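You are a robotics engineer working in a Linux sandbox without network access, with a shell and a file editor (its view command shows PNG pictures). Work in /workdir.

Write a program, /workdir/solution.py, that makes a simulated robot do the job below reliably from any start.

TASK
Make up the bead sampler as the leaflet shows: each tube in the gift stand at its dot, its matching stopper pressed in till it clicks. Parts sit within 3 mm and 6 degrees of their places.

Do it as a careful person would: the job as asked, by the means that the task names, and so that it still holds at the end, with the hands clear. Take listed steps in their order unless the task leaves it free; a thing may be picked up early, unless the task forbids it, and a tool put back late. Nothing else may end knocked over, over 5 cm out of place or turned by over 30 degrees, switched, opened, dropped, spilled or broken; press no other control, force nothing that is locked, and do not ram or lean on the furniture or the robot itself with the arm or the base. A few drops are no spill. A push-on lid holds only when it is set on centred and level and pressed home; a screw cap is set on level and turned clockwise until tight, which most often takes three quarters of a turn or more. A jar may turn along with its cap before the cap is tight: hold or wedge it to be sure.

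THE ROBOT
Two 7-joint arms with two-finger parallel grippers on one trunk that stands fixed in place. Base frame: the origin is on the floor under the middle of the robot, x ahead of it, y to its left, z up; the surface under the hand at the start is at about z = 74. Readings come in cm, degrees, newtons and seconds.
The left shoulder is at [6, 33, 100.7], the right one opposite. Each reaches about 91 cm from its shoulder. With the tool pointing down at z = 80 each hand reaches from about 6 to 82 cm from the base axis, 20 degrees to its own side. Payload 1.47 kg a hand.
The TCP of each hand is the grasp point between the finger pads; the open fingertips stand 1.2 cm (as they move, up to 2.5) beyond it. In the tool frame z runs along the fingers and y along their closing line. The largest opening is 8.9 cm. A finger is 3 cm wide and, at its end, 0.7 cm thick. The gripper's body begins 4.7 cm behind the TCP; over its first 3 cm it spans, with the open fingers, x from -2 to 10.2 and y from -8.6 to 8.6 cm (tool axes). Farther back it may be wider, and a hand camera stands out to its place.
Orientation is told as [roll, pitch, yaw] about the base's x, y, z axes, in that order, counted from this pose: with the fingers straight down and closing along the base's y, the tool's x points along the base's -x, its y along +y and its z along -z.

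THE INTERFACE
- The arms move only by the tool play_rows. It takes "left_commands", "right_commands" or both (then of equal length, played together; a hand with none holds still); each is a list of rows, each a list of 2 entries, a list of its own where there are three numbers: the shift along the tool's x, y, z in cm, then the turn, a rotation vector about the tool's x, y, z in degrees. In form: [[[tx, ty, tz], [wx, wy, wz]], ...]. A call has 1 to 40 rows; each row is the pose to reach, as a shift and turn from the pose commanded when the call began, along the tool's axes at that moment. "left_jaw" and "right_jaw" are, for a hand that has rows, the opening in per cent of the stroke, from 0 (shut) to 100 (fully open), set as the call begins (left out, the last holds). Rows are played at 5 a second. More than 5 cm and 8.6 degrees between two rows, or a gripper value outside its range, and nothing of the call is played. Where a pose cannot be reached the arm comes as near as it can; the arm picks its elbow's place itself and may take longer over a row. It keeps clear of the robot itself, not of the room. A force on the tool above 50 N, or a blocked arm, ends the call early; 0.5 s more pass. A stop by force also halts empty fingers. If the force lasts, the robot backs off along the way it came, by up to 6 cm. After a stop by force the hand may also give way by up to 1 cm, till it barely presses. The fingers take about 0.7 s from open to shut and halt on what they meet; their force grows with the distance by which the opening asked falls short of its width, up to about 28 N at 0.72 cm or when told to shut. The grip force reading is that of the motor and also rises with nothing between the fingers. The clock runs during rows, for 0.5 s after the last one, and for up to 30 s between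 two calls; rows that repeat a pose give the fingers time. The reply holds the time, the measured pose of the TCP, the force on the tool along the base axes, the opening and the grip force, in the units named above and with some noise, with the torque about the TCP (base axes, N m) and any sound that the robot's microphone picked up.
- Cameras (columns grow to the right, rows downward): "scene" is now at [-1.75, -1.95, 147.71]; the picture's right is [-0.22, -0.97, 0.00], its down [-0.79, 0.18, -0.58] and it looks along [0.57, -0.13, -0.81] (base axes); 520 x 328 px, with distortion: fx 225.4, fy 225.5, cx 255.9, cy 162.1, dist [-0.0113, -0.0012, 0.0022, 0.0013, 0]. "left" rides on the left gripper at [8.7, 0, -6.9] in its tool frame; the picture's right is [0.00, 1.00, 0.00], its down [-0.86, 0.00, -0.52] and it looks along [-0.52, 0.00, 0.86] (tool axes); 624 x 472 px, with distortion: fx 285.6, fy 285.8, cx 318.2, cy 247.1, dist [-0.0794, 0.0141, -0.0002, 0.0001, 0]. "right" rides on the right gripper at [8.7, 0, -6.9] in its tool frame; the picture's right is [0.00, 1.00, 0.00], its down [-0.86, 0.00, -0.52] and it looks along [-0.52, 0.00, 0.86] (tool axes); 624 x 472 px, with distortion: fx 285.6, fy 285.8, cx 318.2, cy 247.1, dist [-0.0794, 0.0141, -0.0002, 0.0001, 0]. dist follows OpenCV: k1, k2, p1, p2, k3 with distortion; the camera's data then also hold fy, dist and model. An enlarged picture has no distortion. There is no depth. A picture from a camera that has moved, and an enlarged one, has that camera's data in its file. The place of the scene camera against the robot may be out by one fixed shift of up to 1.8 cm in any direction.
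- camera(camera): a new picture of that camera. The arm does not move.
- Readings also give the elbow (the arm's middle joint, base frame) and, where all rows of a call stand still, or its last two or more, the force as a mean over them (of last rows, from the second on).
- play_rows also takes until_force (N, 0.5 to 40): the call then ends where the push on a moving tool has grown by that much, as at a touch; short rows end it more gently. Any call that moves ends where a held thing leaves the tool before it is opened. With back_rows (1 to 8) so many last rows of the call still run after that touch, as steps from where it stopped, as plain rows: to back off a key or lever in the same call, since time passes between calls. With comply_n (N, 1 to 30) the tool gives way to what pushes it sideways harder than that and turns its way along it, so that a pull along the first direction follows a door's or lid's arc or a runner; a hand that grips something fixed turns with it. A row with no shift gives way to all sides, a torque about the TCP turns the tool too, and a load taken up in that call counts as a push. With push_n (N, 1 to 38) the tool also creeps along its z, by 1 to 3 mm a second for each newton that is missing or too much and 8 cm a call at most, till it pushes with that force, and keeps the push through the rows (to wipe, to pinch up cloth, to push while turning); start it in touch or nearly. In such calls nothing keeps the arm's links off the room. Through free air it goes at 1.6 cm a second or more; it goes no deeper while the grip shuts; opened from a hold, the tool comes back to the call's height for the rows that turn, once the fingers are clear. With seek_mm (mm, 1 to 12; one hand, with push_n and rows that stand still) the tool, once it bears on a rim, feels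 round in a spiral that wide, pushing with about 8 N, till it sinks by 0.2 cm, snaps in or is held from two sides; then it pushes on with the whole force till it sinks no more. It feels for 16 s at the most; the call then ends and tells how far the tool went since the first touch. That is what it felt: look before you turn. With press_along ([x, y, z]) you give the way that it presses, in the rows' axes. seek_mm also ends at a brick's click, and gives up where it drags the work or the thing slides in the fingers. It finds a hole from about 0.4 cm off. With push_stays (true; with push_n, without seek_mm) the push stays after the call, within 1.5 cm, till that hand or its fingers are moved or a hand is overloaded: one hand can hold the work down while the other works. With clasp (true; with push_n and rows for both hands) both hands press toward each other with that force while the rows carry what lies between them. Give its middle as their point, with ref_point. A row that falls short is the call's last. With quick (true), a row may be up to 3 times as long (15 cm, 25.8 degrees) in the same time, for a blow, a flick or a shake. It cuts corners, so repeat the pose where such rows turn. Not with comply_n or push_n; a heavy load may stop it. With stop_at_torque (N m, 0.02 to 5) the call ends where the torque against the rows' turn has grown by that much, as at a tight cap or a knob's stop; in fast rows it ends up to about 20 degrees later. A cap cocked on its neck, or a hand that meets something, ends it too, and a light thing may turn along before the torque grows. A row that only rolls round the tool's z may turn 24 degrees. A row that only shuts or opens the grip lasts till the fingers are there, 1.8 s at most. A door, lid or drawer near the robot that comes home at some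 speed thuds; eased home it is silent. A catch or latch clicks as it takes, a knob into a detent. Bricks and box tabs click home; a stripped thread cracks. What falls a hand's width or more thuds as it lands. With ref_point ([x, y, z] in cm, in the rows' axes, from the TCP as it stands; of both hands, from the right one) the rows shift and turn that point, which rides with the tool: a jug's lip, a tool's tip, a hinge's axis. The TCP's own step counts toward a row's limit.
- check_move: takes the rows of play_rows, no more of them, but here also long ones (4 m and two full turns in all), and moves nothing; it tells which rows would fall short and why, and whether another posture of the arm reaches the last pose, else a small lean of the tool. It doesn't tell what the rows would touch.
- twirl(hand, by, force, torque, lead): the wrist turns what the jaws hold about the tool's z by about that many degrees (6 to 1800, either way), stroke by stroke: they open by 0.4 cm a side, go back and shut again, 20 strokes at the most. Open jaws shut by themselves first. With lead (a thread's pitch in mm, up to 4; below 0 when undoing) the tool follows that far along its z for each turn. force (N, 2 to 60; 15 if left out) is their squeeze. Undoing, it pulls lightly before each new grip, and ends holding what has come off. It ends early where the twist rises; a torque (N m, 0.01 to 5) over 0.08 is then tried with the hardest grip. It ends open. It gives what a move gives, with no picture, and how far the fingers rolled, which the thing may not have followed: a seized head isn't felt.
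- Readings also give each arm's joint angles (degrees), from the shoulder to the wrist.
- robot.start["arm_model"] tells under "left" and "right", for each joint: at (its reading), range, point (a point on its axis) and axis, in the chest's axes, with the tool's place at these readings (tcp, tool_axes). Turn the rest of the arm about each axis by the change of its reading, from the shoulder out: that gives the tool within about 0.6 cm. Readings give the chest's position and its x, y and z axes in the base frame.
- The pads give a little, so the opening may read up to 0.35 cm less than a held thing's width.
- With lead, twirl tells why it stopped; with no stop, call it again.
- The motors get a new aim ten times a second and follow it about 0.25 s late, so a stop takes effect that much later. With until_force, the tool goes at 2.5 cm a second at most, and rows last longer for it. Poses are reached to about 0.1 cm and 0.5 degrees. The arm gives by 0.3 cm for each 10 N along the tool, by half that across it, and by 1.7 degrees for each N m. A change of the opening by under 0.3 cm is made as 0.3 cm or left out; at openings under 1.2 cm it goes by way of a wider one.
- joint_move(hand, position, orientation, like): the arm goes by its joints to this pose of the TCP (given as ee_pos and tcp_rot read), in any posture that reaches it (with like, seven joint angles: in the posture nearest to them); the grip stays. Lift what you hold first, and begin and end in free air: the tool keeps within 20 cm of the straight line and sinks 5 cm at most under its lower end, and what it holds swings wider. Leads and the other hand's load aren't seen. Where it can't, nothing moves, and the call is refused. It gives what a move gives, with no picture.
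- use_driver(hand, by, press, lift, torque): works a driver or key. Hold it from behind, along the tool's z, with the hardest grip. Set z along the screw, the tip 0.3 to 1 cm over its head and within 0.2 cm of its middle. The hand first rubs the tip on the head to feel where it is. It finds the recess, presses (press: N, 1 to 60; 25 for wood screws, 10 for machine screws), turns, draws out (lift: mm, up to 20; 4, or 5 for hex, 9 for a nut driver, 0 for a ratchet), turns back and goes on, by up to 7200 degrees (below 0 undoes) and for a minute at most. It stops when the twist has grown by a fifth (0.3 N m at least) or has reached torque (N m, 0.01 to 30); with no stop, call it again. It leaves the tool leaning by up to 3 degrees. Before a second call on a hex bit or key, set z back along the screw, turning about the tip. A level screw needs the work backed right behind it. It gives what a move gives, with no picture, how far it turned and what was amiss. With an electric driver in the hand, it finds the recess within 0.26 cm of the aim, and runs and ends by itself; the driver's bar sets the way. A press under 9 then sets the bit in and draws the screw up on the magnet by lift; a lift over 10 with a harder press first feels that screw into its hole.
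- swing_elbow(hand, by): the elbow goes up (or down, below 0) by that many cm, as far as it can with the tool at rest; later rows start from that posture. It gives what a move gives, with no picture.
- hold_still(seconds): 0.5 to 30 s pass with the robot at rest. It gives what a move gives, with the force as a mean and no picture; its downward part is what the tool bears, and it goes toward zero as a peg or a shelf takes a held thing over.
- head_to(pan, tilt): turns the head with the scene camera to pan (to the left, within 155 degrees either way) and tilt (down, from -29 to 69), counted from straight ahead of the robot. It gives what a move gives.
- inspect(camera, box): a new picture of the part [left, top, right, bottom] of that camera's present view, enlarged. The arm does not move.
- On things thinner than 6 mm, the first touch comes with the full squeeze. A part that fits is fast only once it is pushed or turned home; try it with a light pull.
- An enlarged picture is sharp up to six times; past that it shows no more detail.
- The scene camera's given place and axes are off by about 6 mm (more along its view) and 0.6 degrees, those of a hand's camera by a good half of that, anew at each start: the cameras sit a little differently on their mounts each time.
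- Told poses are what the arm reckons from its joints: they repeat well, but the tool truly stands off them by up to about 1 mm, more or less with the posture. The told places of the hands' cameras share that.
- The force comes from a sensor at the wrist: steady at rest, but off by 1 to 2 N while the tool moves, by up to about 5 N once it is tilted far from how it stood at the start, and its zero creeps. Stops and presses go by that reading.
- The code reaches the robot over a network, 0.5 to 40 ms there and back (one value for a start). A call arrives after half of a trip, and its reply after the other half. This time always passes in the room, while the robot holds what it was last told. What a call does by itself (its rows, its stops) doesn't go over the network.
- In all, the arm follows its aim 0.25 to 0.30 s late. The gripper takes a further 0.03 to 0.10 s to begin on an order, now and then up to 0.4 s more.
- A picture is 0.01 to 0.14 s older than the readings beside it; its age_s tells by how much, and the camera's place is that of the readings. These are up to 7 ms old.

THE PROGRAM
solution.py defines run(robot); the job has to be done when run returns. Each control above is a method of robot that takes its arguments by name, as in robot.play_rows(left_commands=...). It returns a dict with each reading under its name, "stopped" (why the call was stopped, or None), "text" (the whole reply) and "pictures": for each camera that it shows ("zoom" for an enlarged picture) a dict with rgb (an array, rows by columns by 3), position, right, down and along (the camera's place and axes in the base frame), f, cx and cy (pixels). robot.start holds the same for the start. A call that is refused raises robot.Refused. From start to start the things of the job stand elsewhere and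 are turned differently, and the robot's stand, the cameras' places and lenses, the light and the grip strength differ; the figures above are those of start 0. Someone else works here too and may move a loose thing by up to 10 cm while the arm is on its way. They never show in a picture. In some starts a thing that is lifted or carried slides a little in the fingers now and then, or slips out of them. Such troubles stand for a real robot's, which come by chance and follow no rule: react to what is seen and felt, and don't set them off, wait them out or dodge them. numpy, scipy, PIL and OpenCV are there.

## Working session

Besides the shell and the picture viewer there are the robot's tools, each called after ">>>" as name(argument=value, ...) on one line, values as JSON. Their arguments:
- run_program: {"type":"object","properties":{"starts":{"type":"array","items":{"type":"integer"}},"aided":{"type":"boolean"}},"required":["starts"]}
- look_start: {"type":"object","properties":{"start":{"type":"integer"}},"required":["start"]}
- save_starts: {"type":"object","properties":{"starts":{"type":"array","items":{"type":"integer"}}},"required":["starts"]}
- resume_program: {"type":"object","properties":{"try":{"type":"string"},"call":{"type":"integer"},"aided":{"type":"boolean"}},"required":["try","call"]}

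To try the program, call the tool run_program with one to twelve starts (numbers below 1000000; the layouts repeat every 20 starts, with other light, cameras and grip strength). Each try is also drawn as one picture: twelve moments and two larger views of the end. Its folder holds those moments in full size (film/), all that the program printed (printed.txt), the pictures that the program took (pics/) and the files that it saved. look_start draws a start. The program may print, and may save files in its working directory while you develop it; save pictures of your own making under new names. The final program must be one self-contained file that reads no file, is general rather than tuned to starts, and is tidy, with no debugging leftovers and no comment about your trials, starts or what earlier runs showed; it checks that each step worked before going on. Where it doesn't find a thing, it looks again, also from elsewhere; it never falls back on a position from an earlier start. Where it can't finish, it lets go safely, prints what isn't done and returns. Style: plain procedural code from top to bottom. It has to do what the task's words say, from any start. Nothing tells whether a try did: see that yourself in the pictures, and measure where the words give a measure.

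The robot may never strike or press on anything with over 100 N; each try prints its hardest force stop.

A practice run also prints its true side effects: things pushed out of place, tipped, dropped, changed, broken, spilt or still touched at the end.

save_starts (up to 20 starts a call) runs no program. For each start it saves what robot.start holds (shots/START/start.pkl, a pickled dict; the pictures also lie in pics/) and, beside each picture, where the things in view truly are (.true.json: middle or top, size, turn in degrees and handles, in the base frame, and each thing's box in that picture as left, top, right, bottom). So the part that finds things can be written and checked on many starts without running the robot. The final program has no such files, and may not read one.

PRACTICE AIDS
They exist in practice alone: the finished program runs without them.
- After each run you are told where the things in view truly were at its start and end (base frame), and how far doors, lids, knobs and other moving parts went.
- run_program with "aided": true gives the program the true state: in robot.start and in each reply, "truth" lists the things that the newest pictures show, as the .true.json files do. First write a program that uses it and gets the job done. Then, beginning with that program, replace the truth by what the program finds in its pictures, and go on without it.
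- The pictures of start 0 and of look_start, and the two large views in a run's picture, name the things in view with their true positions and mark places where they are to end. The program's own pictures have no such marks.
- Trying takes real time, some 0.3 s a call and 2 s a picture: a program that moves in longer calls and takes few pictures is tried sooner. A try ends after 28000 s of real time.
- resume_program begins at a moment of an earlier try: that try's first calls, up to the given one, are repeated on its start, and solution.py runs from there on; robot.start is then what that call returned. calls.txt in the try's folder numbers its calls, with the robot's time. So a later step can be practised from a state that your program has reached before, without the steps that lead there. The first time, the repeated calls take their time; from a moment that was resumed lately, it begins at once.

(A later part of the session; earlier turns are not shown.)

View /workdir/tmp/a.png

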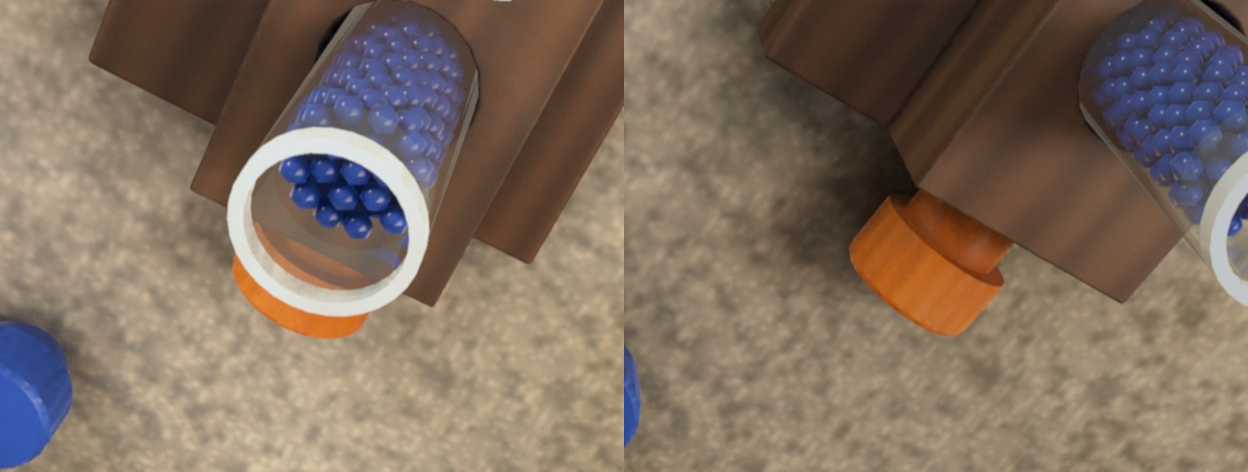

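```bash
cd /workdir; ls src tmp | head -100; wc -l src/*; cat build.sh
```

```text
src:
a_head.py
aided.py
b_move.py
c_see.py
c_tparts.py
d_plan.py
e_work.py
z_dev.py

tmp:
a.png
b.png
brief.sh
cal.pkl
chroma.py
ds.py
ed.py
exp1.py
geo.py
held.pkl
j3.py
jx.py
m0.png
m2.png
m4.png
m6.png
m8.png
mkres.py
mont.py
o1.txt
o2.txt
off.py
pic.py
px.pkl
rep.py
res.py
src_021
sum.sh
t1.py
t10.py
t11.py
t12.py
t13.py
t14.py
t15.py
t16.py
t17.py
t18.py
t19.py
t2.py
t20.py
t21.py
t3.py
t4.py
t5.py
t6.py
t7.py
t8.py
t9.py
tr.py
weak.py
   94 src/a_head.py
  111 src/aided.py
  189 src/b_move.py
  317 src/c_see.py
  252 src/c_tparts.py
  279 src/d_plan.py
  501 src/e_work.py
   67 src/z_dev.py
 1810 total
cd /workdir; if [ "$1" = final ]; then cat src/[a-e]_*.py > solution.py; else cat src/[a-e]_*.py src/z_dev.py $@ > solution.py; fi; python3 -c "import ast;ast.parse(open('solution.py').read())"; python3 -m pyflakes solution.py 2>/dev/null
```

```bash
cd /workdir; cat src/a_head.py src/b_move.py
```

```text
"""Bead sampler: five tubes into the gift stand at their dots, then a stopper into each.

Lengths are in cm and angles in degrees. A tool pose is (position, heading, lean): the
closing line is always level, and a positive lean lifts the hand's camera. A part is a
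dict with its kind, colour, centre and axis (from its foot to its top).
"""
import itertools

import cv2
import numpy as np
from scipy.optimize import least_squares
from scipy.spatial.transform import Rotation

COLOURS = ("red", "orange", "yellow", "green", "blue")
SIDE = {"left": 1, "right": -1}
UP = np.array([0.0, 0.0, 1.0])

# The table and the tube holders, in the frame of the board.
TABLE_Z = 74.0
TABLE_SPAN = ((-22.0, 34.0), (-60.0, 60.0))
BOARD_Z = TABLE_Z + 1.2
BOARD_HALF = (15.0, 34.0)
HOLDERS = ((6.5, 18.0), (6.5, 23.5), (6.5, 29.0), (-2.0, 20.75), (-2.0, 26.25))
HOLDER_Z = BOARD_Z + 2.4

# The stand, in its own frame: x from the dots to the holes, y along the row.
STAND_Z = BOARD_Z + 3.6
HOLE_FLOOR_Z = BOARD_Z + 0.8
ROW = 4.2 * np.arange(2.0, -3.0, -1.0)
HOLE_X, HOLE_RADIUS = 0.4, 1.18
DOT_X, DOT_Z, DOT_RADIUS = -2.8, BOARD_Z + 1.42, 0.7

# The parts, along their axes from their centres.
HALF = {"tube": 3.75, "stopper": 1.05}
WIDTH = {"tube": 2.2, "stopper": 2.4}
GRIP_AT = {"tube": 2.4, "stopper": 0.45}
MOUTH_Z = HOLE_FLOOR_Z + 2 * HALF["tube"]
SEAT_Z = {"tube": HOLE_FLOOR_Z + HALF["tube"], "stopper": MOUTH_Z + 0.15}

# Their outlines. Rims: height, radius, and the slopes of the normals of the faces that meet there.
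# Walls and coloured bodies: from, to, radius.
RIMS = {"tube": ((3.75, 1.11, 0, 90), (3.75, 0.92, 90, 180), (3.46, 1.11, -90, 0), (3.46, 0.92, 180, 270),
                 (-3.65, 1.06, -90, 0), (-3.52, 0.89, -90, 0)),
        "stopper": ((1.05, 1.1, 45, 90), (0.92, 1.19, 0, 45), (-0.15, 1.2, -90, 0), (-1.05, 0.77, -90, -25))}
WALLS = {"tube": ((-3.65, 3.46, 1.08),), "stopper": ((-0.15, 0.92, 1.2), (-0.85, -0.15, 0.88))}
BODIES = {"tube": ((-3.52, 2.0, 0.9),), "stopper": ((-0.15, 1.0, 1.19), (-1.03, -0.15, 0.84))}
COLLAR = (3.46, 3.75, 1.11)

LEAFLET_HALF, LEAFLET_HEIGHT, LEAFLET_SLOPE = 21.0, 26.5, 0.36
WALL_ASIDE = 56.0

# Per colour: its range of hues, and its least saturation and brightness. The dots are as the stoppers.
HUES = {"tube": {"red": (-14, 8, 0.18, 0.15), "orange": (11, 29, 0.28, 0.42), "yellow": (43, 70, 0.24, 0.4),
                 "green": (105, 165, 0.1, 0.1), "blue": (205, 250, 0.12, 0.1)},
        "stopper": {"red": (-14, 9, 0.42, 0.1), "orange": (17, 39, 0.44, 0.25), "yellow": (45, 80, 0.42, 0.25),
                    "green": (105, 165, 0.36, 0.07), "blue": (205, 250, 0.42, 0.07)}}
EDGE_SEEN = 0.1
CLEAR_SIGHTING = {"tube": 0.33, "stopper": 0.58}

# The arms.
UPPER_ARM, FOREARM, FOREARM_KINK, WRIST_OFFSET, FLANGE_BACK = 29.8, 35.1, 12.0, 7.6, 24.7
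STROKE = 8.9
STILL = [[[0, 0, 0], [0, 0, 0]]]
CLEAR_Z = MOUTH_Z + 3.5
PARK = {"left": (30.0, 42.0, 104.0), "right": (28.0, -35.0, 104.0)}

LEANS = np.arange(-35.0, 66.0, 5.0)
TOPPLING = 108.0
# Where on the pads a part may be held (the tool's x and z), and what speaks against it.
PAD_SPOTS = {"tube": ((0, 1.2, 0), (0, 1.6, 0.4), (0, 2.0, 0.8), (0.5, 1.6, 1.0), (-0.5, 1.6, 1.0), (0.6, 2.0, 1.5),
                      (-0.6, 2.0, 1.5)),
             "stopper": ((0, 1.8, 0), (0, 2.0, 0.2), (0, 2.2, 0.5), (0.35, 2.2, 0.9), (-0.35, 2.2, 0.9),
                         (0.7, 2.2, 1.5), (-0.7, 2.2, 1.5), (0.7, 1.8, 1.5), (-0.7, 1.8, 1.5))}
# Looks over a hand's half of the board: ahead of its middle, to the hand's side, heading.
SURVEY = ((-6, 6, 20), (-8, 24, 25), (-2, 20, 80), (-4, 32, 130))
WIDER_SURVEY = ((-2, 42, 70), (-18, 36, 30), (-20, 12, 20), (6, 10, 100))
# Shifts of the aim (length, azimuth), where a part lands on the rim of its opening.
NUDGES = ([(0.0, 0), (0.08, 180)] + [(0.16, azimuth) for azimuth in (120, 240, 0, 180, 60, 300)]
          + [(0.3, azimuth) for azimuth in (150, 270, 30, 210, 90, 330)])

state = {}


class Trouble(Exception):
    """A step did not work out; the caller looks again and retries."""


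def attempt(step, *arguments, **options):
    """Runs a step whose failure must not end the job; gives its result, or None."""
    try:
        return step(*arguments, **options)
    except Trouble as trouble:
        print(f"Trouble: {trouble}.")
        return None


# ---------------------------------------------------------------- moving

def turn(axis, degrees):
    return Rotation.from_euler(axis, degrees, degrees=True).as_matrix()


def unit(vector):
    return vector / np.linalg.norm(vector)


def tool_axes(heading, lean):
    return turn("z", heading) @ np.diag([-1.0, 1.0, -1.0]) @ turn("y", lean)


def call(name, **arguments):
    """Runs one control and keeps its readings."""
    try:
        reply = getattr(state["robot"], name)(**arguments)
    except state["robot"].Refused as refusal:
        raise Trouble(f"{name} was refused: {refusal}")
    if "left_ee_pos" in reply:
        state["reading"] = reply
    return reply


def read(hand, name):
    return np.array(state["reading"][f"{hand}_{name}"], float)


def tool_frame(hand):
    return read(hand, "ee_pos"), turn("xyz", read(hand, "tcp_rot")) @ tool_axes(0, 0)


def tool_pose(hand):
    """The measured pose, with the heading counted as the wrist is really wound."""
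    position, axes = tool_frame(hand)
    heading = np.degrees(np.arctan2(-axes[0, 1], axes[1, 1]))
    wound = bearing(hand, position) + SIDE[hand] * (read(hand, "joint angles")[6] + 180)
    heading += 360 * round((wound - heading) / 360)
    return position, heading, np.degrees(np.arctan2(axes[2, 0], -axes[2, 2]))


def shoulder(hand):
    return np.array(state["robot"].start["arm_model"][hand]["point"][0]) + state["reading"]["chest position"]


def bearing(hand, position):
    away = position - shoulder(hand)
    return np.degrees(np.arctan2(away[1], away[0]))


def raised(pose, height):
    return pose[0] + height * UP, pose[1], pose[2]


def between(start, end, step, turn_step):
    """Evenly spaced poses after start, up to end."""
    swing = np.hypot(end[1] - start[1], end[2] - start[2])
    count = int(max(np.linalg.norm(end[0] - start[0]) / step, swing / turn_step)) + 1
    return [tuple(a + (b - a) * k / count for a, b in zip(start, end)) for k in range(1, count + 1)]


def as_rows(hand, poses):
    """The poses as rows; a turn goes on counting past half a circle."""
    position, axes = tool_frame(hand)
    rows, last = [], np.zeros(3)
    for pose in poses:
        spin = Rotation.from_matrix(axes.T @ tool_axes(*pose[1:])).as_rotvec(degrees=True)
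        last = min(spin, spin - 360 * unit(spin + 1e-9), key=lambda option: np.linalg.norm(option - last))
        rows.append([(axes.T @ (pose[0] - position)).tolist(), last.tolist()])
    return rows


def play(hand, rows, gap=None, **options):
    if gap is not None:
        options[f"{hand}_jaw"] = min(100.0, 100.0 * gap / STROKE)
    return call("play_rows", **{f"{hand}_commands": rows}, **options)


def move(hand, *goals, gap=None, step=3.5):
    """Moves through free air by way of the goals and checks that the hand got there."""
    for way in (goals, goals[-1:]):
        poses = []
        for start, end in zip((tool_pose(hand),) + way, way):
            poses += between(start, end, step, 7.5)
        for first in range(0, len(poses), 22):
            chunk = poses[first:first + 22]
            reply = play(hand, as_rows(hand, chunk + chunk[-1:]), gap)
            if reply["stopped"]:
                raise Trouble(f"the {hand} hand stopped: {reply['stopped']}")
        position, heading, lean = tool_pose(hand)
        miss = np.linalg.norm(position - goals[-1][0])
        if miss < 0.6 and np.hypot(heading - goals[-1][1], lean - goals[-1][2]) < 3:
            return
        if miss > 3:
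            break
    raise Trouble(f"the {hand} hand fell short of its pose")


def lower(hand, goal, force, step=0.25):
    """Moves gently to the goal; tells whether a touch ended the move."""
    poses = between(tool_pose(hand), goal, step, 2.0)
    for first in range(0, len(poses), 39):
        chunk = poses[first:first + 39]
        if play(hand, as_rows(hand, chunk + chunk[-1:]), until_force=force)["stopped"]:
            return True
    return False


def retreat(gap):
    """How far the fingertips draw back as they open to that gap."""
    return 1.3 * (max(0.0, gap - 2.6) / (STROKE - 2.6)) ** 2


def set_fingers(hand, gap):
    play(hand, STILL * 4, gap)
    return float(read(hand, "finger_gap"))


def route(hand, start, end, hang=0.0):
    """The easiest way from one pose to another, high over all parts; hang is a load's reach below the TCP."""
    first, last = (raised(pose, max(0.0, CLEAR_Z + max(hang, 3.0) - pose[0][2])) for pose in (start, end))
    ways = [[first, last]]
    for most in (25.0, 0.0):
        righted = [(*pose[:2], np.clip(pose[2], -most, most)) for pose in (first, last)]
        ways += [[first, righted[0], last], [first, righted[1], last], [first, *righted, last]]

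    def effort(way):
        strains = [strain(hand, pose) for leg in zip(way, way[1:]) for pose in between(*leg, 12.0, 15.0)]
        return max(3.0 if value is None else value for value in strains) + strains.count(None) + 0.15 * len(way)

    return min(ways, key=effort) + [end]


def can_follow(hand, goals):
    """Asks the robot whether the arm gets through these poses from where it is."""
    poses = []
    for start, end in zip([tool_pose(hand)] + goals, goals):
        poses += between(start, end, 60.0, 50.0)
    try:
        return "would fall short" not in call("check_move", **{f"{hand}_commands": as_rows(hand, poses)})["text"]
    except Trouble:
        return False


def go_to(hand, goal, gap=None, hang=0.0):
    """Goes there by the easiest way; an elbow that has crept outward is raised first."""
    if abs(read(hand, "joint angles")[2]) > 35:
        attempt(call, "swing_elbow", hand=hand, by=15)
    move(hand, *route(hand, tool_pose(hand), goal, hang), gap=gap)


def lift(hand, height):
    """Lifts the tool straight up to that height, however it is turned."""
    position, axes = tool_frame(hand)
    if position[2] < height - 0.5:
        shifts = np.linspace(0, height - position[2], int((height - position[2]) / 2.5) + 2)[1:, None] * (UP @ axes)
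        reply = play(hand, [[shift, [0, 0, 0]] for shift in shifts.tolist()])
        if reply["stopped"]:
            raise Trouble(f"the {hand} hand stopped: {reply['stopped']}")


def park(hand):
    """Takes the hand out of the way, into a posture with the elbow high and away from the wall."""
    position, heading, hang = np.array(PARK[hand]), SIDE[hand] * 90.0, hang_of(state["held"])
    if state["busy"] == hand:
        attempt(go_to, hand, (position, heading, 0.0), hang=hang)
    lift(hand, CLEAR_Z + 7.5 + hang)
    towards = -SIDE[hand] * bearing(hand, position)
    reply = call("joint_move", hand=hand, position=position.tolist(), orientation=[0.0, 0.0, heading],
                 like=[towards, -40.0, 0.0, 145.0, 0.0, 75.0, towards - 90.0])
    if reply["stopped"]:
        raise Trouble(f"the {hand} hand stopped: {reply['stopped']}")
    if not state["held"]:
        state["busy"] = None


def take_turn(hand):
    """Only one hand is over the board at a time."""
    if state["busy"] not in (None, hand):
        park(state["busy"])
    state["busy"] = hand


def travel(hand, goal, gap=None, hang=0.0):
    take_turn(hand)
    go_to(hand, goal, gap, hang)
```

```bash
cd /workdir; cat src/c_see.py
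```

```text
# ---------------------------------------------------------------- pictures

def mount_corrected(position, axes, error):
    """A camera's place and axes (right, down, along) with its mounting error taken out."""
    return position + error[:3] @ axes, Rotation.from_rotvec(error[3:], degrees=True).as_matrix() @ axes


def make_view(camera, picture):
    """A picture without distortion, with its camera's data and a mask that leaves out the fingers."""
    f, cx, cy = picture["f"], picture["cx"], picture["cy"]
    rgb = np.ascontiguousarray(picture["rgb"], np.uint8)
    if "dist" in picture:
        lens = np.array([[f, 0, cx], [0, picture["fy"], cy], [0, 0, 1]])
        rgb = cv2.undistort(rgb, lens, np.asarray(picture["dist"], float), None,
                            np.array([[f, 0, cx], [0, f, cy], [0, 0, 1]]))
    told = np.array(picture["position"], float), np.array([picture[k] for k in ("right", "down", "along")], float)
    view = {"camera": camera, "rgb": rgb, "told": told, "f": f, "middle": np.array([cx, cy])}
    view["position"], view["axes"] = mount_corrected(*told, state["mount"][camera])
    view["free"] = np.ones(rgb.shape[:2], np.float32)
    if camera in SIDE:
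        view["tool"] = position, axes = tool_frame(camera)
        gap = float(read(camera, "finger_gap"))
        inner, back = gap / 2, retreat(gap)
        for side in (1, -1):
            for ys, zs in (((inner, inner + 1.4), (-1.6, 2.6)), ((inner - 0.5, inner + 5.2), (-4.0, -1.6))):
                corners = box_points((-1.6, 1.6), ys, zs, 99) * (1, side, 1) - (0, 0, back)
                pixels = project(view, position + corners @ axes.T).clip(-9000, 9000).astype(np.int32)
                cv2.fillConvexPoly(view["free"], cv2.convexHull(pixels), 0)
    return view


def look(camera):
    return make_view(camera, call("camera", camera=camera)["pictures"][camera])


def look_closely(hand, points, margin):
    """An enlarged picture of these points, with that margin around them."""
    lens = state["robot"].start["pictures"][hand]
    position, axes = tool_frame(hand)
    whole = {"position": position + axes @ state["lens"][hand][0], "axes": state["lens"][hand][1] @ axes.T,
             "f": lens["f"], "middle": np.array([lens["cx"], lens["cy"]])}
    points = np.atleast_2d(points)
    pixels = project(whole, np.vstack([points + step * whole["axes"][k] for k in (0, 1) for step in (-margin, margin)]))
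    size = np.array(lens["rgb"].shape[1::-1], float)
    half = size / 2 * np.clip((np.ptp(pixels, axis=0) / size).max(), 0.2, 0.95)
    middle = np.clip((pixels.min(0) + pixels.max(0)) / 2, half, size - half)
    box = [int(value) for value in (*(middle - half), *(middle + half))]
    return make_view(hand, call("inspect", camera=hand, box=box)["pictures"]["zoom"])


def project(view, points):
    seen = (points - view["position"]) @ view["axes"].T
    return view["middle"] + view["f"] * seen[..., :2] / seen[..., 2:].clip(0.5)


def sample(image, pixels):
    """The image's values at pixels of any shape; zero outside the picture."""
    flat = pixels.reshape(-1, 2).astype(np.float32)
    grid = np.resize(flat, (-(-len(flat) // 1024), 1024, 2))
    values = cv2.remap(image, grid, None, cv2.INTER_LINEAR).reshape(-1, *image.shape[2:])
    return values[:len(flat)].reshape(*pixels.shape[:-1], *image.shape[2:])


def pixels_per_cm(view, point):
    return view["f"] / max(3.0, (point - view["position"]) @ view["axes"][2])


def blurred(image, sigma):
    return cv2.GaussianBlur(np.asarray(image, np.float32), (0, 0), max(0.3, min(sigma, 12.0)))


def hsv_of(view):
    """Hue, saturation and brightness, with the board's felt as white."""
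    if "hsv" not in view:
        balanced = blurred(view["rgb"], 0.8) / state["white"][view["camera"]]
        view["hsv"] = cv2.split(cv2.cvtColor(balanced, cv2.COLOR_RGB2HSV))
    return view["hsv"]


def ramp(values, low, high):
    return ((values - low) / (high - low)).clip(0, 1)


def softened(maps, sigma):
    """The sharp map of a set of maps, blurred by about that many pixels; also the blur's level."""
    level = int(round(np.log2(max(sigma, 0.5))))
    if level not in maps:
        maps[level] = blurred(maps["sharp"], 2.0 ** level)
    return maps[level], level


def colour_map(view, kind, colour, sigma=0.5):
    """From 0 to 1: how well each pixel fits the beads, or the stopper, of this colour."""
    if view.get("tint of") != (kind, colour):
        hue, saturation, value = hsv_of(view)
        low, high, faint, dark = HUES[kind][colour]
        past = (hue - (low + high) / 2 + 180) % 360 - 180
        view["tint of"] = kind, colour
        view["tints"] = {"sharp": ramp((high - low) / 2 - abs(past), -3, 3) * ramp(saturation, faint, faint + 0.14)
                         * ramp(value, dark, dark + 0.12) * view["free"]}
    return softened(view["tints"], sigma)[0]


def edge_map(view, sigma):
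    """Edge strength as a vector at twice the edge's angle, so that light and dark sides count alike."""
    if "edges" not in view:
        image = np.log(blurred(view["rgb"], 1.1) + 25)
        du, dv = (cv2.Sobel(image, cv2.CV_32F, *order, scale=1 / 8) for order in ((1, 0), (0, 1)))
        uu, vv, uv = (du * du).mean(2), (dv * dv).mean(2), (du * dv).mean(2)
        view["edges"] = {"sharp": np.dstack([uu - vv, 2 * uv]) * (4.0 / (uu + vv + 2e-4) ** 0.7)[..., None]}
    return softened(view["edges"], sigma)


def edge_fit(view, points, tangents, blur):
    """How strongly the picture has edges at these outline points, running along these tangents."""
    pixels = project(view, points)
    along = project(view, points + 0.05 * tangents) - pixels
    du, dv = along[..., 0], along[..., 1]
    image, level = edge_map(view, blur * pixels_per_cm(view, points.reshape(-1, 3)[0]))
    edges = sample(image, pixels) * 1.3 ** max(level, 0)
    return (edges[..., 0] * (dv * dv - du * du) - edges[..., 1] * 2 * du * dv) / (du * du + dv * dv + 1e-6)


def search(score, guess, spread, blur=0.2, rounds=12, count=400):
    """Finds the best values near the guess by ever narrower sampling; score(tries, blur) rates each row."""
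    dice = np.random.default_rng(1)
    best, shape = np.array(guess, float), np.diag(np.array(spread, float))
    for step in range(rounds):
        tries = best + dice.standard_normal((count * (3 if step == 0 else 1), len(best))) @ shape.T
        tries[0] = best
        values = score(tries, blur * (0.015 / blur) ** min(1.0, step / (rounds - 4)))
        order = np.argsort(-values)
        best = tries[order[0]]
        near = tries[order[:count // 14]] - best
        shape = np.linalg.cholesky(0.75 * near.T @ near / len(near) + 0.1 * shape @ shape.T + 1e-10 * np.eye(len(best)))
    return best, values[order[0]]


# ---------------------------------------------------------------- the board, the leaflet and the stand

def placed(poses, points):
    """Points of a thing's own frame in the base frame, for one or many poses (x, y, yaw)."""
    poses, points = np.asarray(poses, float)[..., None, :], np.asarray(points, float)
    cos, sin = np.cos(np.radians(poses[..., 2])), np.sin(np.radians(poses[..., 2]))
    x, y, z = np.atleast_2d(points).T
    result = np.stack([poses[..., 0] + cos * x - sin * y, poses[..., 1] + sin * x + cos * y, z + 0 * cos], -1)
    return result[..., 0, :] if points.ndim == 1 else result


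def frame_points(half_x, half_y, z):
    """Points round a rectangle."""
    xs, ys = np.linspace(-1, 1, 12)[1:-1], np.linspace(-1, 1, 22)[1:-1]
    return np.array([(x * half_x, side * half_y, z) for x in xs for side in (-1, 1)]
                    + [(side * half_x, y * half_y, z) for y in ys for side in (-1, 1)])


def greyness(view):
    """Higher on felt and paper than on wood."""
    if "grey" not in view:
        rgb = blurred(view["rgb"], 1.0) + 10
        view["grey"] = np.log(rgb[..., 2] / rgb[..., 0])
    return view["grey"]


def darkness(view):
    """Higher on the stand than on the felt."""
    if "dark" not in view:
        view["dark"] = ramp(blurred(view["rgb"][..., 1], 0.8) / state["white"][view["camera"]][1], 0.6, 0.35)
    return view["dark"]


def contrast(views, image_of, poses, inner, outer, most):
    """How much the image is higher at a thing's inner points than at the outer ones paired with them."""
    total = 0.0
    for view in views:
        pixels = [project(view, placed(poses, points)) for points in (inner, outer)]
        both = sample(view["free"], pixels[0]) * sample(view["free"], pixels[1])
        step = sample(image_of(view), pixels[0]) - sample(image_of(view), pixels[1])
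        total = total + (both * step.clip(-most, most)).mean(-1) / most
    return total / len(views)


def find_board(views, guess, spread):
    """The board's pose from the rim of its felt, and how clearly that shows."""
    def score(poses, blur):
        band = 0.25 + blur
        inner = frame_points(*(np.array(BOARD_HALF) - 0.5 - band), BOARD_Z)
        outer = frame_points(*(np.array(BOARD_HALF) - 0.5 + band), BOARD_Z)
        return contrast(views, greyness, poses, inner, outer, 0.15)
    return search(score, guess, spread, blur=max(spread[:2]) / 2, count=600)


def find_leaflet(view, board):
    """The pose of the middle of the leaflet's front foot, and how clearly that shows."""
    def score(poses, blur):
        band = 0.7 + blur
        sides = [(rise, side) for rise in np.linspace(2, 9, 8) for side in (-1, 1)]
        foot = np.linspace(-19, 19, 16)
        inner = [(LEAFLET_SLOPE * band, y, TABLE_Z + band) for y in foot]
        inner += [(LEAFLET_SLOPE * rise, side * (LEAFLET_HALF - band), TABLE_Z + rise) for rise, side in sides]
        outer = [(-min(band, 1.2), y, TABLE_Z) for y in foot]
        outer += [(LEAFLET_SLOPE * rise, side * (LEAFLET_HALF + band), TABLE_Z + rise) for rise, side in sides]
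        return contrast([view], greyness, poses, inner, outer, 0.25)
    return search(score, (*placed(board, (20.0, 0, 0))[:2], board[2]), (2.5, 9.0, 5.0), blur=2.0, count=600)


def take_white(views, board):
    """Notes the colour of the felt as this camera sees it."""
    felt = placed(board, box_points((-13, 13), (-32, 32), (BOARD_Z, BOARD_Z), 1.5))
    colours = []
    for view in views:
        pixels = project(view, felt)
        colours.append(sample(blurred(view["rgb"], 2.0), pixels)[sample(view["free"], pixels) > 0.99])
    colours = np.vstack(colours)
    colours = colours[(colours.max(1) < 250) & (colours[:, 1] > 0.7 * np.median(colours[:, 1]))]
    if len(colours) < 30:
        raise Trouble("the board is not in view")
    state["white"][views[0]["camera"]] = (np.median(colours / colours[:, 1:2], axis=0)
                                          * np.median(colours[:, 1])).astype(np.float32)


def stand_marks():
    """The centres and radii of the five dots and the five holes."""
    return (np.array([(DOT_X, y, DOT_Z) for y in ROW] + [(HOLE_X, y, STAND_Z) for y in ROW]),
            np.repeat([DOT_RADIUS, HOLE_RADIUS], len(ROW)))


def holders():
    return placed(state["board"], [(*holder, HOLDER_Z) for holder in HOLDERS])


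def dot_of(colour):
    return placed(state["stand"], (DOT_X, ROW[state["order"].index(colour)], DOT_Z))


def circle(count):
    """Points and tangents of the level unit circle."""
    angles = np.linspace(0, 2 * np.pi, count, endpoint=False)
    points = np.stack([np.cos(angles), np.sin(angles), 0 * angles], -1)
    return points, np.cross(UP, points)


def fit_stand(views, guess, spread=(0.3, 0.3, 1.0)):
    """The stand's pose from the outlines of its dots and holes, and how many of these fit."""
    centres, radii = stand_marks()
    ring, tangents = circle(20)
    points = (centres[:, None] + radii[:, None, None] * ring).reshape(-1, 3)
    tangents = np.tile(tangents, (len(radii), 1))

    def fits(poses, blur):
        outline, along = placed(poses, points), placed(poses * (0, 0, 1), tangents)
        return np.array([edge_fit(view, outline, along, blur) for view in views])

    pose, _ = search(lambda poses, blur: fits(poses, blur).mean((0, 2)), guess, spread,
                     blur=max(0.1, spread[0] / 2), count=250)
    marks = fits(pose, 0.02).reshape(len(views), len(radii), -1)
    return pose, int((np.percentile(marks, 35, axis=2).max(0) > EDGE_SEEN).sum())


def find_stand(views):
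    """Searches the board for the dark stand, and reads the order of its dots."""
    def score(poses, blur):
        band = 0.8 + blur
        inner, outer = frame_points(3.0, 10.5, DOT_Z), frame_points(4.2 + band, 11.8 + band, DOT_Z)
        return contrast(views, darkness, poses, inner, outer, 1.0)

    rough, _ = search(score, state["board"], (7.0, 10.0, 30.0), blur=2.0, count=700)
    options = []
    for half_turn in (0, 180):
        pose, marks = fit_stand(views, rough + (0, 0, half_turn), (0.8, 0.6, 2.5))
        dots = placed(pose, stand_marks()[0][:len(ROW)])
        tints = np.array([sum(sample(colour_map(view, "stopper", colour), project(view, dots)) for view in views)
                          for colour in COLOURS])
        order = [COLOURS[k] for k in tints.argmax(0)]
        if len(set(order)) == len(COLOURS) and marks >= 4:
            options.append((marks, pose, order))
    if not options:
        raise Trouble("the gift stand is not to be seen")
    _, state["stand"], state["order"] = max(options, key=lambda option: option[0])


def calibrate(hand, views):
    """Finds how the hand's camera sits on its mount, from views of the stand at several headings."""
    centres, radii = stand_marks()
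    ring, tangents = circle(32)
    sightings = []
    for view in views:
        rough, _ = fit_stand([view], state["stand"], (0.6, 0.6, 1.5))
        for centre, radius in zip(centres, radii):
            sight = turn("z", -rough[2]) @ (view["position"] - placed(rough, centre))
            if centre[2] < STAND_Z and sight[0] > 0.15 * sight[2]:
                continue
            outline = placed(rough, centre) + radius * ring

            def fits(shifts, blur):
                return edge_fit(view, outline + shifts[..., None, :] @ np.eye(2, 3), tangents, blur)

            shift, _ = search(lambda shifts, blur: fits(shifts, blur).mean(-1), (0, 0), (0.08, 0.08),
                              blur=0.05, rounds=7, count=90)
            if np.percentile(fits(shift, 0.02), 20) > EDGE_SEEN:
                sightings.append((view, centre, project(view, placed(rough, centre) + (*shift, 0))))

    def misfit(values):
        errors = [values[:3] / 0.5, values[3:6] / 0.5, values[9:] / 0.08]
        for view, centre, pixel in sightings:
            position, axes = mount_corrected(*view["told"], values[:6])
            point = placed(values[6:9], centre) + values[9] * UP
            seen = project({**view, "position": position, "axes": axes}, point)
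            errors.append((seen - pixel) / pixels_per_cm(view, point) / 0.02)
        return np.concatenate(errors)

    result = least_squares(misfit, np.r_[np.zeros(6), state["stand"], 0.0], loss="soft_l1")
    if len(sightings) < 12 or np.median(abs(result.fun[7:])) > 2.0:
        raise Trouble(f"the {hand} camera could not be checked against the stand")
    state["mount"][hand], state["stand"] = result.x[:6], result.x[6:9]
```

```bash
cd /workdir; cat src/c_tparts.py
```

```text
# ---------------------------------------------------------------- the parts in the pictures

def crosses(eye, points, body, shrink, reach):
    """Whether the sight lines to the points, taken reach times as far, meet a body round the z axis."""
    way = points - eye
    ends = [(z - eye[..., 2]) / (way[..., 2] + 1e-9) for z in (body[0] + shrink, body[1] - shrink)]
    enter, leave = np.minimum(*ends), np.maximum(*ends).clip(None, reach)
    nearest = (-eye[..., 0] * way[..., 0] / (way[..., 0] ** 2 + way[..., 1] ** 2 + 1e-9)).clip(enter, leave)
    return (enter < leave) & (np.hypot(eye[..., 0] + nearest * way[..., 0], nearest * way[..., 1]) < body[2] - shrink)


def own_frames(view, centres, axes):
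    """Per pose, axes with z along the part and x towards the camera, and the camera's place in them."""
    to_eye = view["position"] - centres
    sideways = np.cross(axes, to_eye + 1e-6)
    sideways /= np.linalg.norm(sideways, axis=-1, keepdims=True)
    frames = np.stack([np.cross(sideways, axes), sideways, axes], 1)
    return frames, np.einsum("nij,nj->ni", frames, to_eye)[:, None]


def wall_lines(eye, wall, count):
    """Points on the two lines that bound a cylinder as it is seen from the eye."""
    low, high, radius = wall
    cos = (radius / eye[..., 0]).clip(0, 1)
    side, z = np.repeat([1, -1], count), np.tile(np.linspace(low, high, 2 * count + 1)[1::2], 2)
    return np.stack(np.broadcast_arrays(radius * cos, side * radius * np.sqrt(1 - cos ** 2), z), -1)


def hidden_below(point):
    """The height up to which a part at that point is hidden in the stand or in a holder."""
    if distance_across(point, placed(state["stand"], stand_marks()[0][len(ROW):])) < 1.5:
        return STAND_Z
    return HOLDER_Z if distance_across(point, holders()) < 1.5 else 0.0


def outline_fit(view, part, centres, axes, blur, doubt=4):
    """Per pose, how well the picture's edges follow the part's rims and walls.

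    With more doubt, a pose gains more from each further stretch of outline that it explains."""
    frames, eye = own_frames(view, centres, axes)
    ring, around = circle(28)
    pieces = []
    for height, radius, *slopes in RIMS[part["kind"]]:
        points = np.tile(radius * ring + height * UP, (len(centres), 1, 1))
        facing = [((eye - points) * (np.cos(slope) * ring + np.sin(slope) * UP)).sum(-1) > 0
                  for slope in np.radians(slopes)]
        pieces.append((points, around + 0 * points, facing[0] | facing[1]))
    for wall in WALLS[part["kind"]]:
        points = wall_lines(eye, wall, int(2 + 1.5 * (wall[1] - wall[0])))
        pieces.append((points, UP + 0 * points, points[..., 1] != 0))
    points, tangents, shown = (np.concatenate(column, 1) for column in zip(*pieces))
    for body in BODIES[part["kind"]]:
        shown &= ~crosses(eye, points, body, 0.07, 1.0)
    if part["kind"] == "tube":
        shown &= (points[..., 2] > COLLAR[0] - 1.0) | ~crosses(eye, points, COLLAR, -0.12, 1.0)
    points = centres[:, None] + points @ frames
    weights = shown * (points[..., 2] > hidden_below(centres[0])) * sample(view["free"], project(view, points))
    edges = np.tanh(edge_fit(view, points, tangents @ frames, blur) / 0.35)
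    return (weights * edges).sum(1) / (weights.sum(1) + doubt)


def colour_fit(view, part, centres, axes, blur):
    """Per pose, how much more of the colour lies within the part's coloured body than round it."""
    frames, eye = own_frames(view, centres, axes)
    tints = colour_map(view, part["kind"], part["colour"], min(blur, 0.2) * pixels_per_cm(view, centres[0]))
    ring, _ = circle(10)
    means = []
    for margin in (-0.12 - min(blur, 0.3) / 2, 0.2 + blur):
        bodies = [(low - margin, high + margin, radius + margin) for low, high, radius in BODIES[part["kind"]]]
        points = [wall_lines(eye, body, int(1 + body[1] - body[0])) for body in bodies]
        points += [np.tile(body[2] * ring + z * UP, (len(centres), 1, 1)) for body in bodies for z in body[:2]]
        points = np.concatenate(points, 1)
        in_room = centres[:, None] + points @ frames
        pixels = project(view, in_room)
        weights = (in_room[..., 2] > hidden_below(centres[0])) * sample(view["free"], pixels)
        for body in bodies if margin > 0 else ():
            weights *= ~crosses(eye, points, body, 0.03, 9.0)
        means.append((weights * sample(tints, pixels)).sum(1) / (weights.sum(1) + 1))
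    return means[0] - means[1]


def showing(views, point):
    """The four steepest views that show the point."""
    views = [view for view in views if sample(view["free"], project(view, point[None]))[0] > 0.99]
    return sorted(views, key=lambda view: unit(point - view["position"])[2])[:4]


def direction(azimuth, elevation):
    azimuth, elevation = np.radians(azimuth), np.radians(elevation)
    return np.stack([np.cos(azimuth) * np.cos(elevation), np.sin(azimuth) * np.cos(elevation), np.sin(elevation)], -1)


def refit(views, part, shift, lift=0.05, swing=3.0):
    """The part at the pose that fits the views best, about that far from its present one.

    Its "outline" and "tint" tell how well its edges and its colour fit there."""
    axis = part["axis"]
    guess = np.r_[part["centre"], np.degrees([np.arctan2(axis[1], axis[0]), np.arcsin(axis[2])])]
    lying = abs(axis[2]) < 0.995
    spread = np.array([shift, shift, lift, swing * lying, min(swing, 12 / HALF[part["kind"]]) * lying]) + 1e-3

    def fits(tries, blur):
        pose = tries[:, :3], direction(tries[:, 3], tries[:, 4])
        return [sum(fit(view, part, *pose, blur) for view in views) / len(views) for fit in (outline_fit, colour_fit)]

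    def score(tries, blur):
        outline, tint = fits(tries, blur)
        return outline + (0.5 + 2 * blur) * tint - 0.004 * (((tries - guess) / spread) ** 2)[:, [2, 4]].sum(1)

    best, _ = search(score, guess, spread, blur=max(0.12, shift / 2), rounds=10, count=200 if swing * lying > 20 else 100)
    outline, tint = fits(best[None], 0.04)
    return {**part, "centre": best[:3], "axis": direction(*best[3:]) if lying else axis,
            "outline": outline[0], "tint": tint[0]}


def merit(part):
    """How sure the sighting of a part is: about 1 for a clear one."""
    return max(0.0, part["outline"] - 0.2) * max(0.0, part["tint"]) ** 0.5 / CLEAR_SIGHTING[part["kind"]]


def own_place(pose, points):
    """The x and y of points in a thing's own frame."""
    return (points[..., :2] - pose[:2]) @ turn("z", pose[2])[:2, :2]


def floor_under(points):
    """The height of the board or the table under the points."""
    return np.where((abs(own_place(state["board"], points)) < BOARD_HALF).all(-1), BOARD_Z, TABLE_Z)


def end_for_end(part):
    """The part the other way round, with its coloured body at the same place."""
    low, high, _ = BODIES[part["kind"]][0]
    return {**part, "centre": part["centre"] + (low + high) * part["axis"], "axis": -part["axis"]}


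def levels_near(point):
    """The heights of all that a part near the point may rest on, the lowest first."""
    tops = {row[6] for row in fixtures() if prism_distance(point[None] * (1, 1, 0), np.array([row])) < 0.8}
    return [float(floor_under(point))] + sorted(tops)


def identify(views, kind, colour, near, shift, enough):
    """The part that fits best near that point: upright, lying or, for a stopper, upside down."""
    fits = []
    postures = [UP, direction(0.0, 0.0), direction(180.0, 0.0)]
    if kind == "stopper":
        postures = [UP, -UP] + [direction(azimuth, 10.0) for azimuth in (0.0, 120.0, 240.0)]
    for level, axis in itertools.product(levels_near(near), postures):
        lying = abs(axis[2]) < 0.9
        if level > BOARD_Z and kind == "tube" and not lying:
            continue
        centre = np.r_[near[:2], level + (WIDTH[kind] / 2 if lying else HALF[kind])]
        part = {"kind": kind, "colour": colour, "centre": centre, "axis": axis}
        fits.append(refit(views, part, shift + (lying and kind == "tube"), 0.6, 50.0))
        if lying:
            fits.append(refit(views, end_for_end(fits[-1]), 0.3, 0.4, 10.0))
        if max(merit(fit) for fit in fits) > enough:
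            break
    return max(fits, key=lambda part: merit(part) + 0.05 * part["axis"][2])


def spots(views, kind, colour):
    """Places on the table at which the views agree on a patch of this colour, the likeliest first."""
    grid = placed(state["board"], box_points(*TABLE_SPAN, (0, 0), 0.6)[::2])
    own = own_place(state["leaflet"], grid)
    grid = grid[(own[:, 0] < -0.5) | (abs(own[:, 1]) > LEAFLET_HALF + 1)]
    agreement = 0.0
    for height in (1.2, 4.0):
        grid[:, 2] = floor_under(grid) + height
        tint, seen = 0.0, 0.6
        for view in views:
            pixels = project(view, grid)
            tint = tint + sample(colour_map(view, kind, colour, 4.0) - colour_map(view, kind, colour, 16.0), pixels)
            seen = seen + sample(view["free"], pixels)
        agreement = np.maximum(agreement, tint / seen)
    found = []
    while len(found) < 6 and agreement.max() > 0.06:
        found.append(grid[agreement.argmax()])
        agreement[np.linalg.norm((grid - found[-1])[:, :2], axis=1) < 3.0] = 0
    return found


def search_views(views, kind, colour, ruled_out=()):
    """The best sighting of a part in wide views, away from the things that look like it; or None."""
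    others = [part["centre"] for key, part in state["parts"].items() if key[1] == colour and key[0] != kind]
    others += [dot_of(colour), *ruled_out, *(holders() if kind == "stopper" else ())]
    best = None
    for spot in spots(views, kind, colour):
        if showing(views, spot) and distance_across(spot, others) > 1.8:
            part = identify(showing(views, spot), kind, colour, spot, 0.6, 0.6)
            body = part["centre"] + np.linspace(-0.8, 0.8, 5)[:, None] * HALF[kind] * part["axis"]
            if distance_across(body, others) > 1.8 and merit(part) > (merit(best) if best else 0.25):
                best = part
                if merit(best) > 0.7:
                    break
    return best


def distance_across(points, others):
    """The least level distance between two sets of points."""
    return np.linalg.norm((np.atleast_2d(points)[:, None] - np.array(others))[..., :2], axis=-1).min()


def seen_end_on(part, hold):
    """Whether a held tube points at the hand's camera, so that its collar hides much of it."""
    return part["kind"] == "tube" and 27 < hold[2] < 62


def fit_hold(view, part, hold):
    """The part as it is seen between the fingers, where it may have slid down or swung about the closing line."""
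    view = {**view, "free": np.ones_like(view["free"]), "tint of": None}
    position, axes = view["tool"]
    grip, down = GRIP_AT[part["kind"]], -axes.T @ UP
    pivot = np.array([hold[0], 0.0, hold[1]]) + grip * held_axis(hold[2])
    ways, spread = np.array([down, np.cross(down, (0, 1, 0)), (0, 1, 0)]), np.array([0.4, 0.1, 0.12, 3.0])
    doubt = 200 if seen_end_on(part, hold) else 4

    def pose(tries):
        along = held_axis(hold[2] + tries[:, 3])
        return position + (pivot + tries[:, :3] @ ways - grip * along) @ axes.T, along @ axes.T

    def score(tries, blur):
        outline, tint = outline_fit(view, part, *pose(tries), blur, doubt), colour_fit(view, part, *pose(tries), blur)
        return (1 + doubt / 100) * outline + (0.1 + 2 * blur) * tint - 0.004 * ((tries / spread) ** 2).sum(1)

    best, _ = search(score, np.zeros(4), spread, blur=0.12, count=250)
    centres, along = pose(best[None])
    outline, tint = (fit(view, part, centres, along, 0.04)[0] for fit in (outline_fit, colour_fit))
    return {**part, "centre": centres[0], "axis": along[0], "outline": outline, "tint": tint}


def held_axis(angle):
    return np.stack([np.sin(np.radians(angle)), 0 * angle, -np.cos(np.radians(angle))], -1)


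def fit_hole(view, guess):
    """The middle of the stand's hole near the guess, or None."""
    ring, tangents = circle(40)

    def fits(shifts, blur):
        return edge_fit(view, guess + HOLE_RADIUS * ring + shifts[..., None, :] @ np.eye(2, 3), tangents, blur)

    shift, _ = search(lambda shifts, blur: np.tanh(fits(shifts, blur) / 0.35).mean(-1), (0, 0), (0.25, 0.25),
                      blur=0.12, rounds=9, count=120)
    inside, outside = (np.median(sample(blurred(view["rgb"][..., 0], 1.0), project(view, guess + (*shift, 0) + radius * ring)))
                       for radius in (HOLE_RADIUS - 0.2, HOLE_RADIUS + 0.2))
    if np.percentile(fits(shift, 0.02), 35) > EDGE_SEEN and inside < 0.8 * outside and np.linalg.norm(shift) < 0.8:
        return guess + (*shift, 0)
    return None
```

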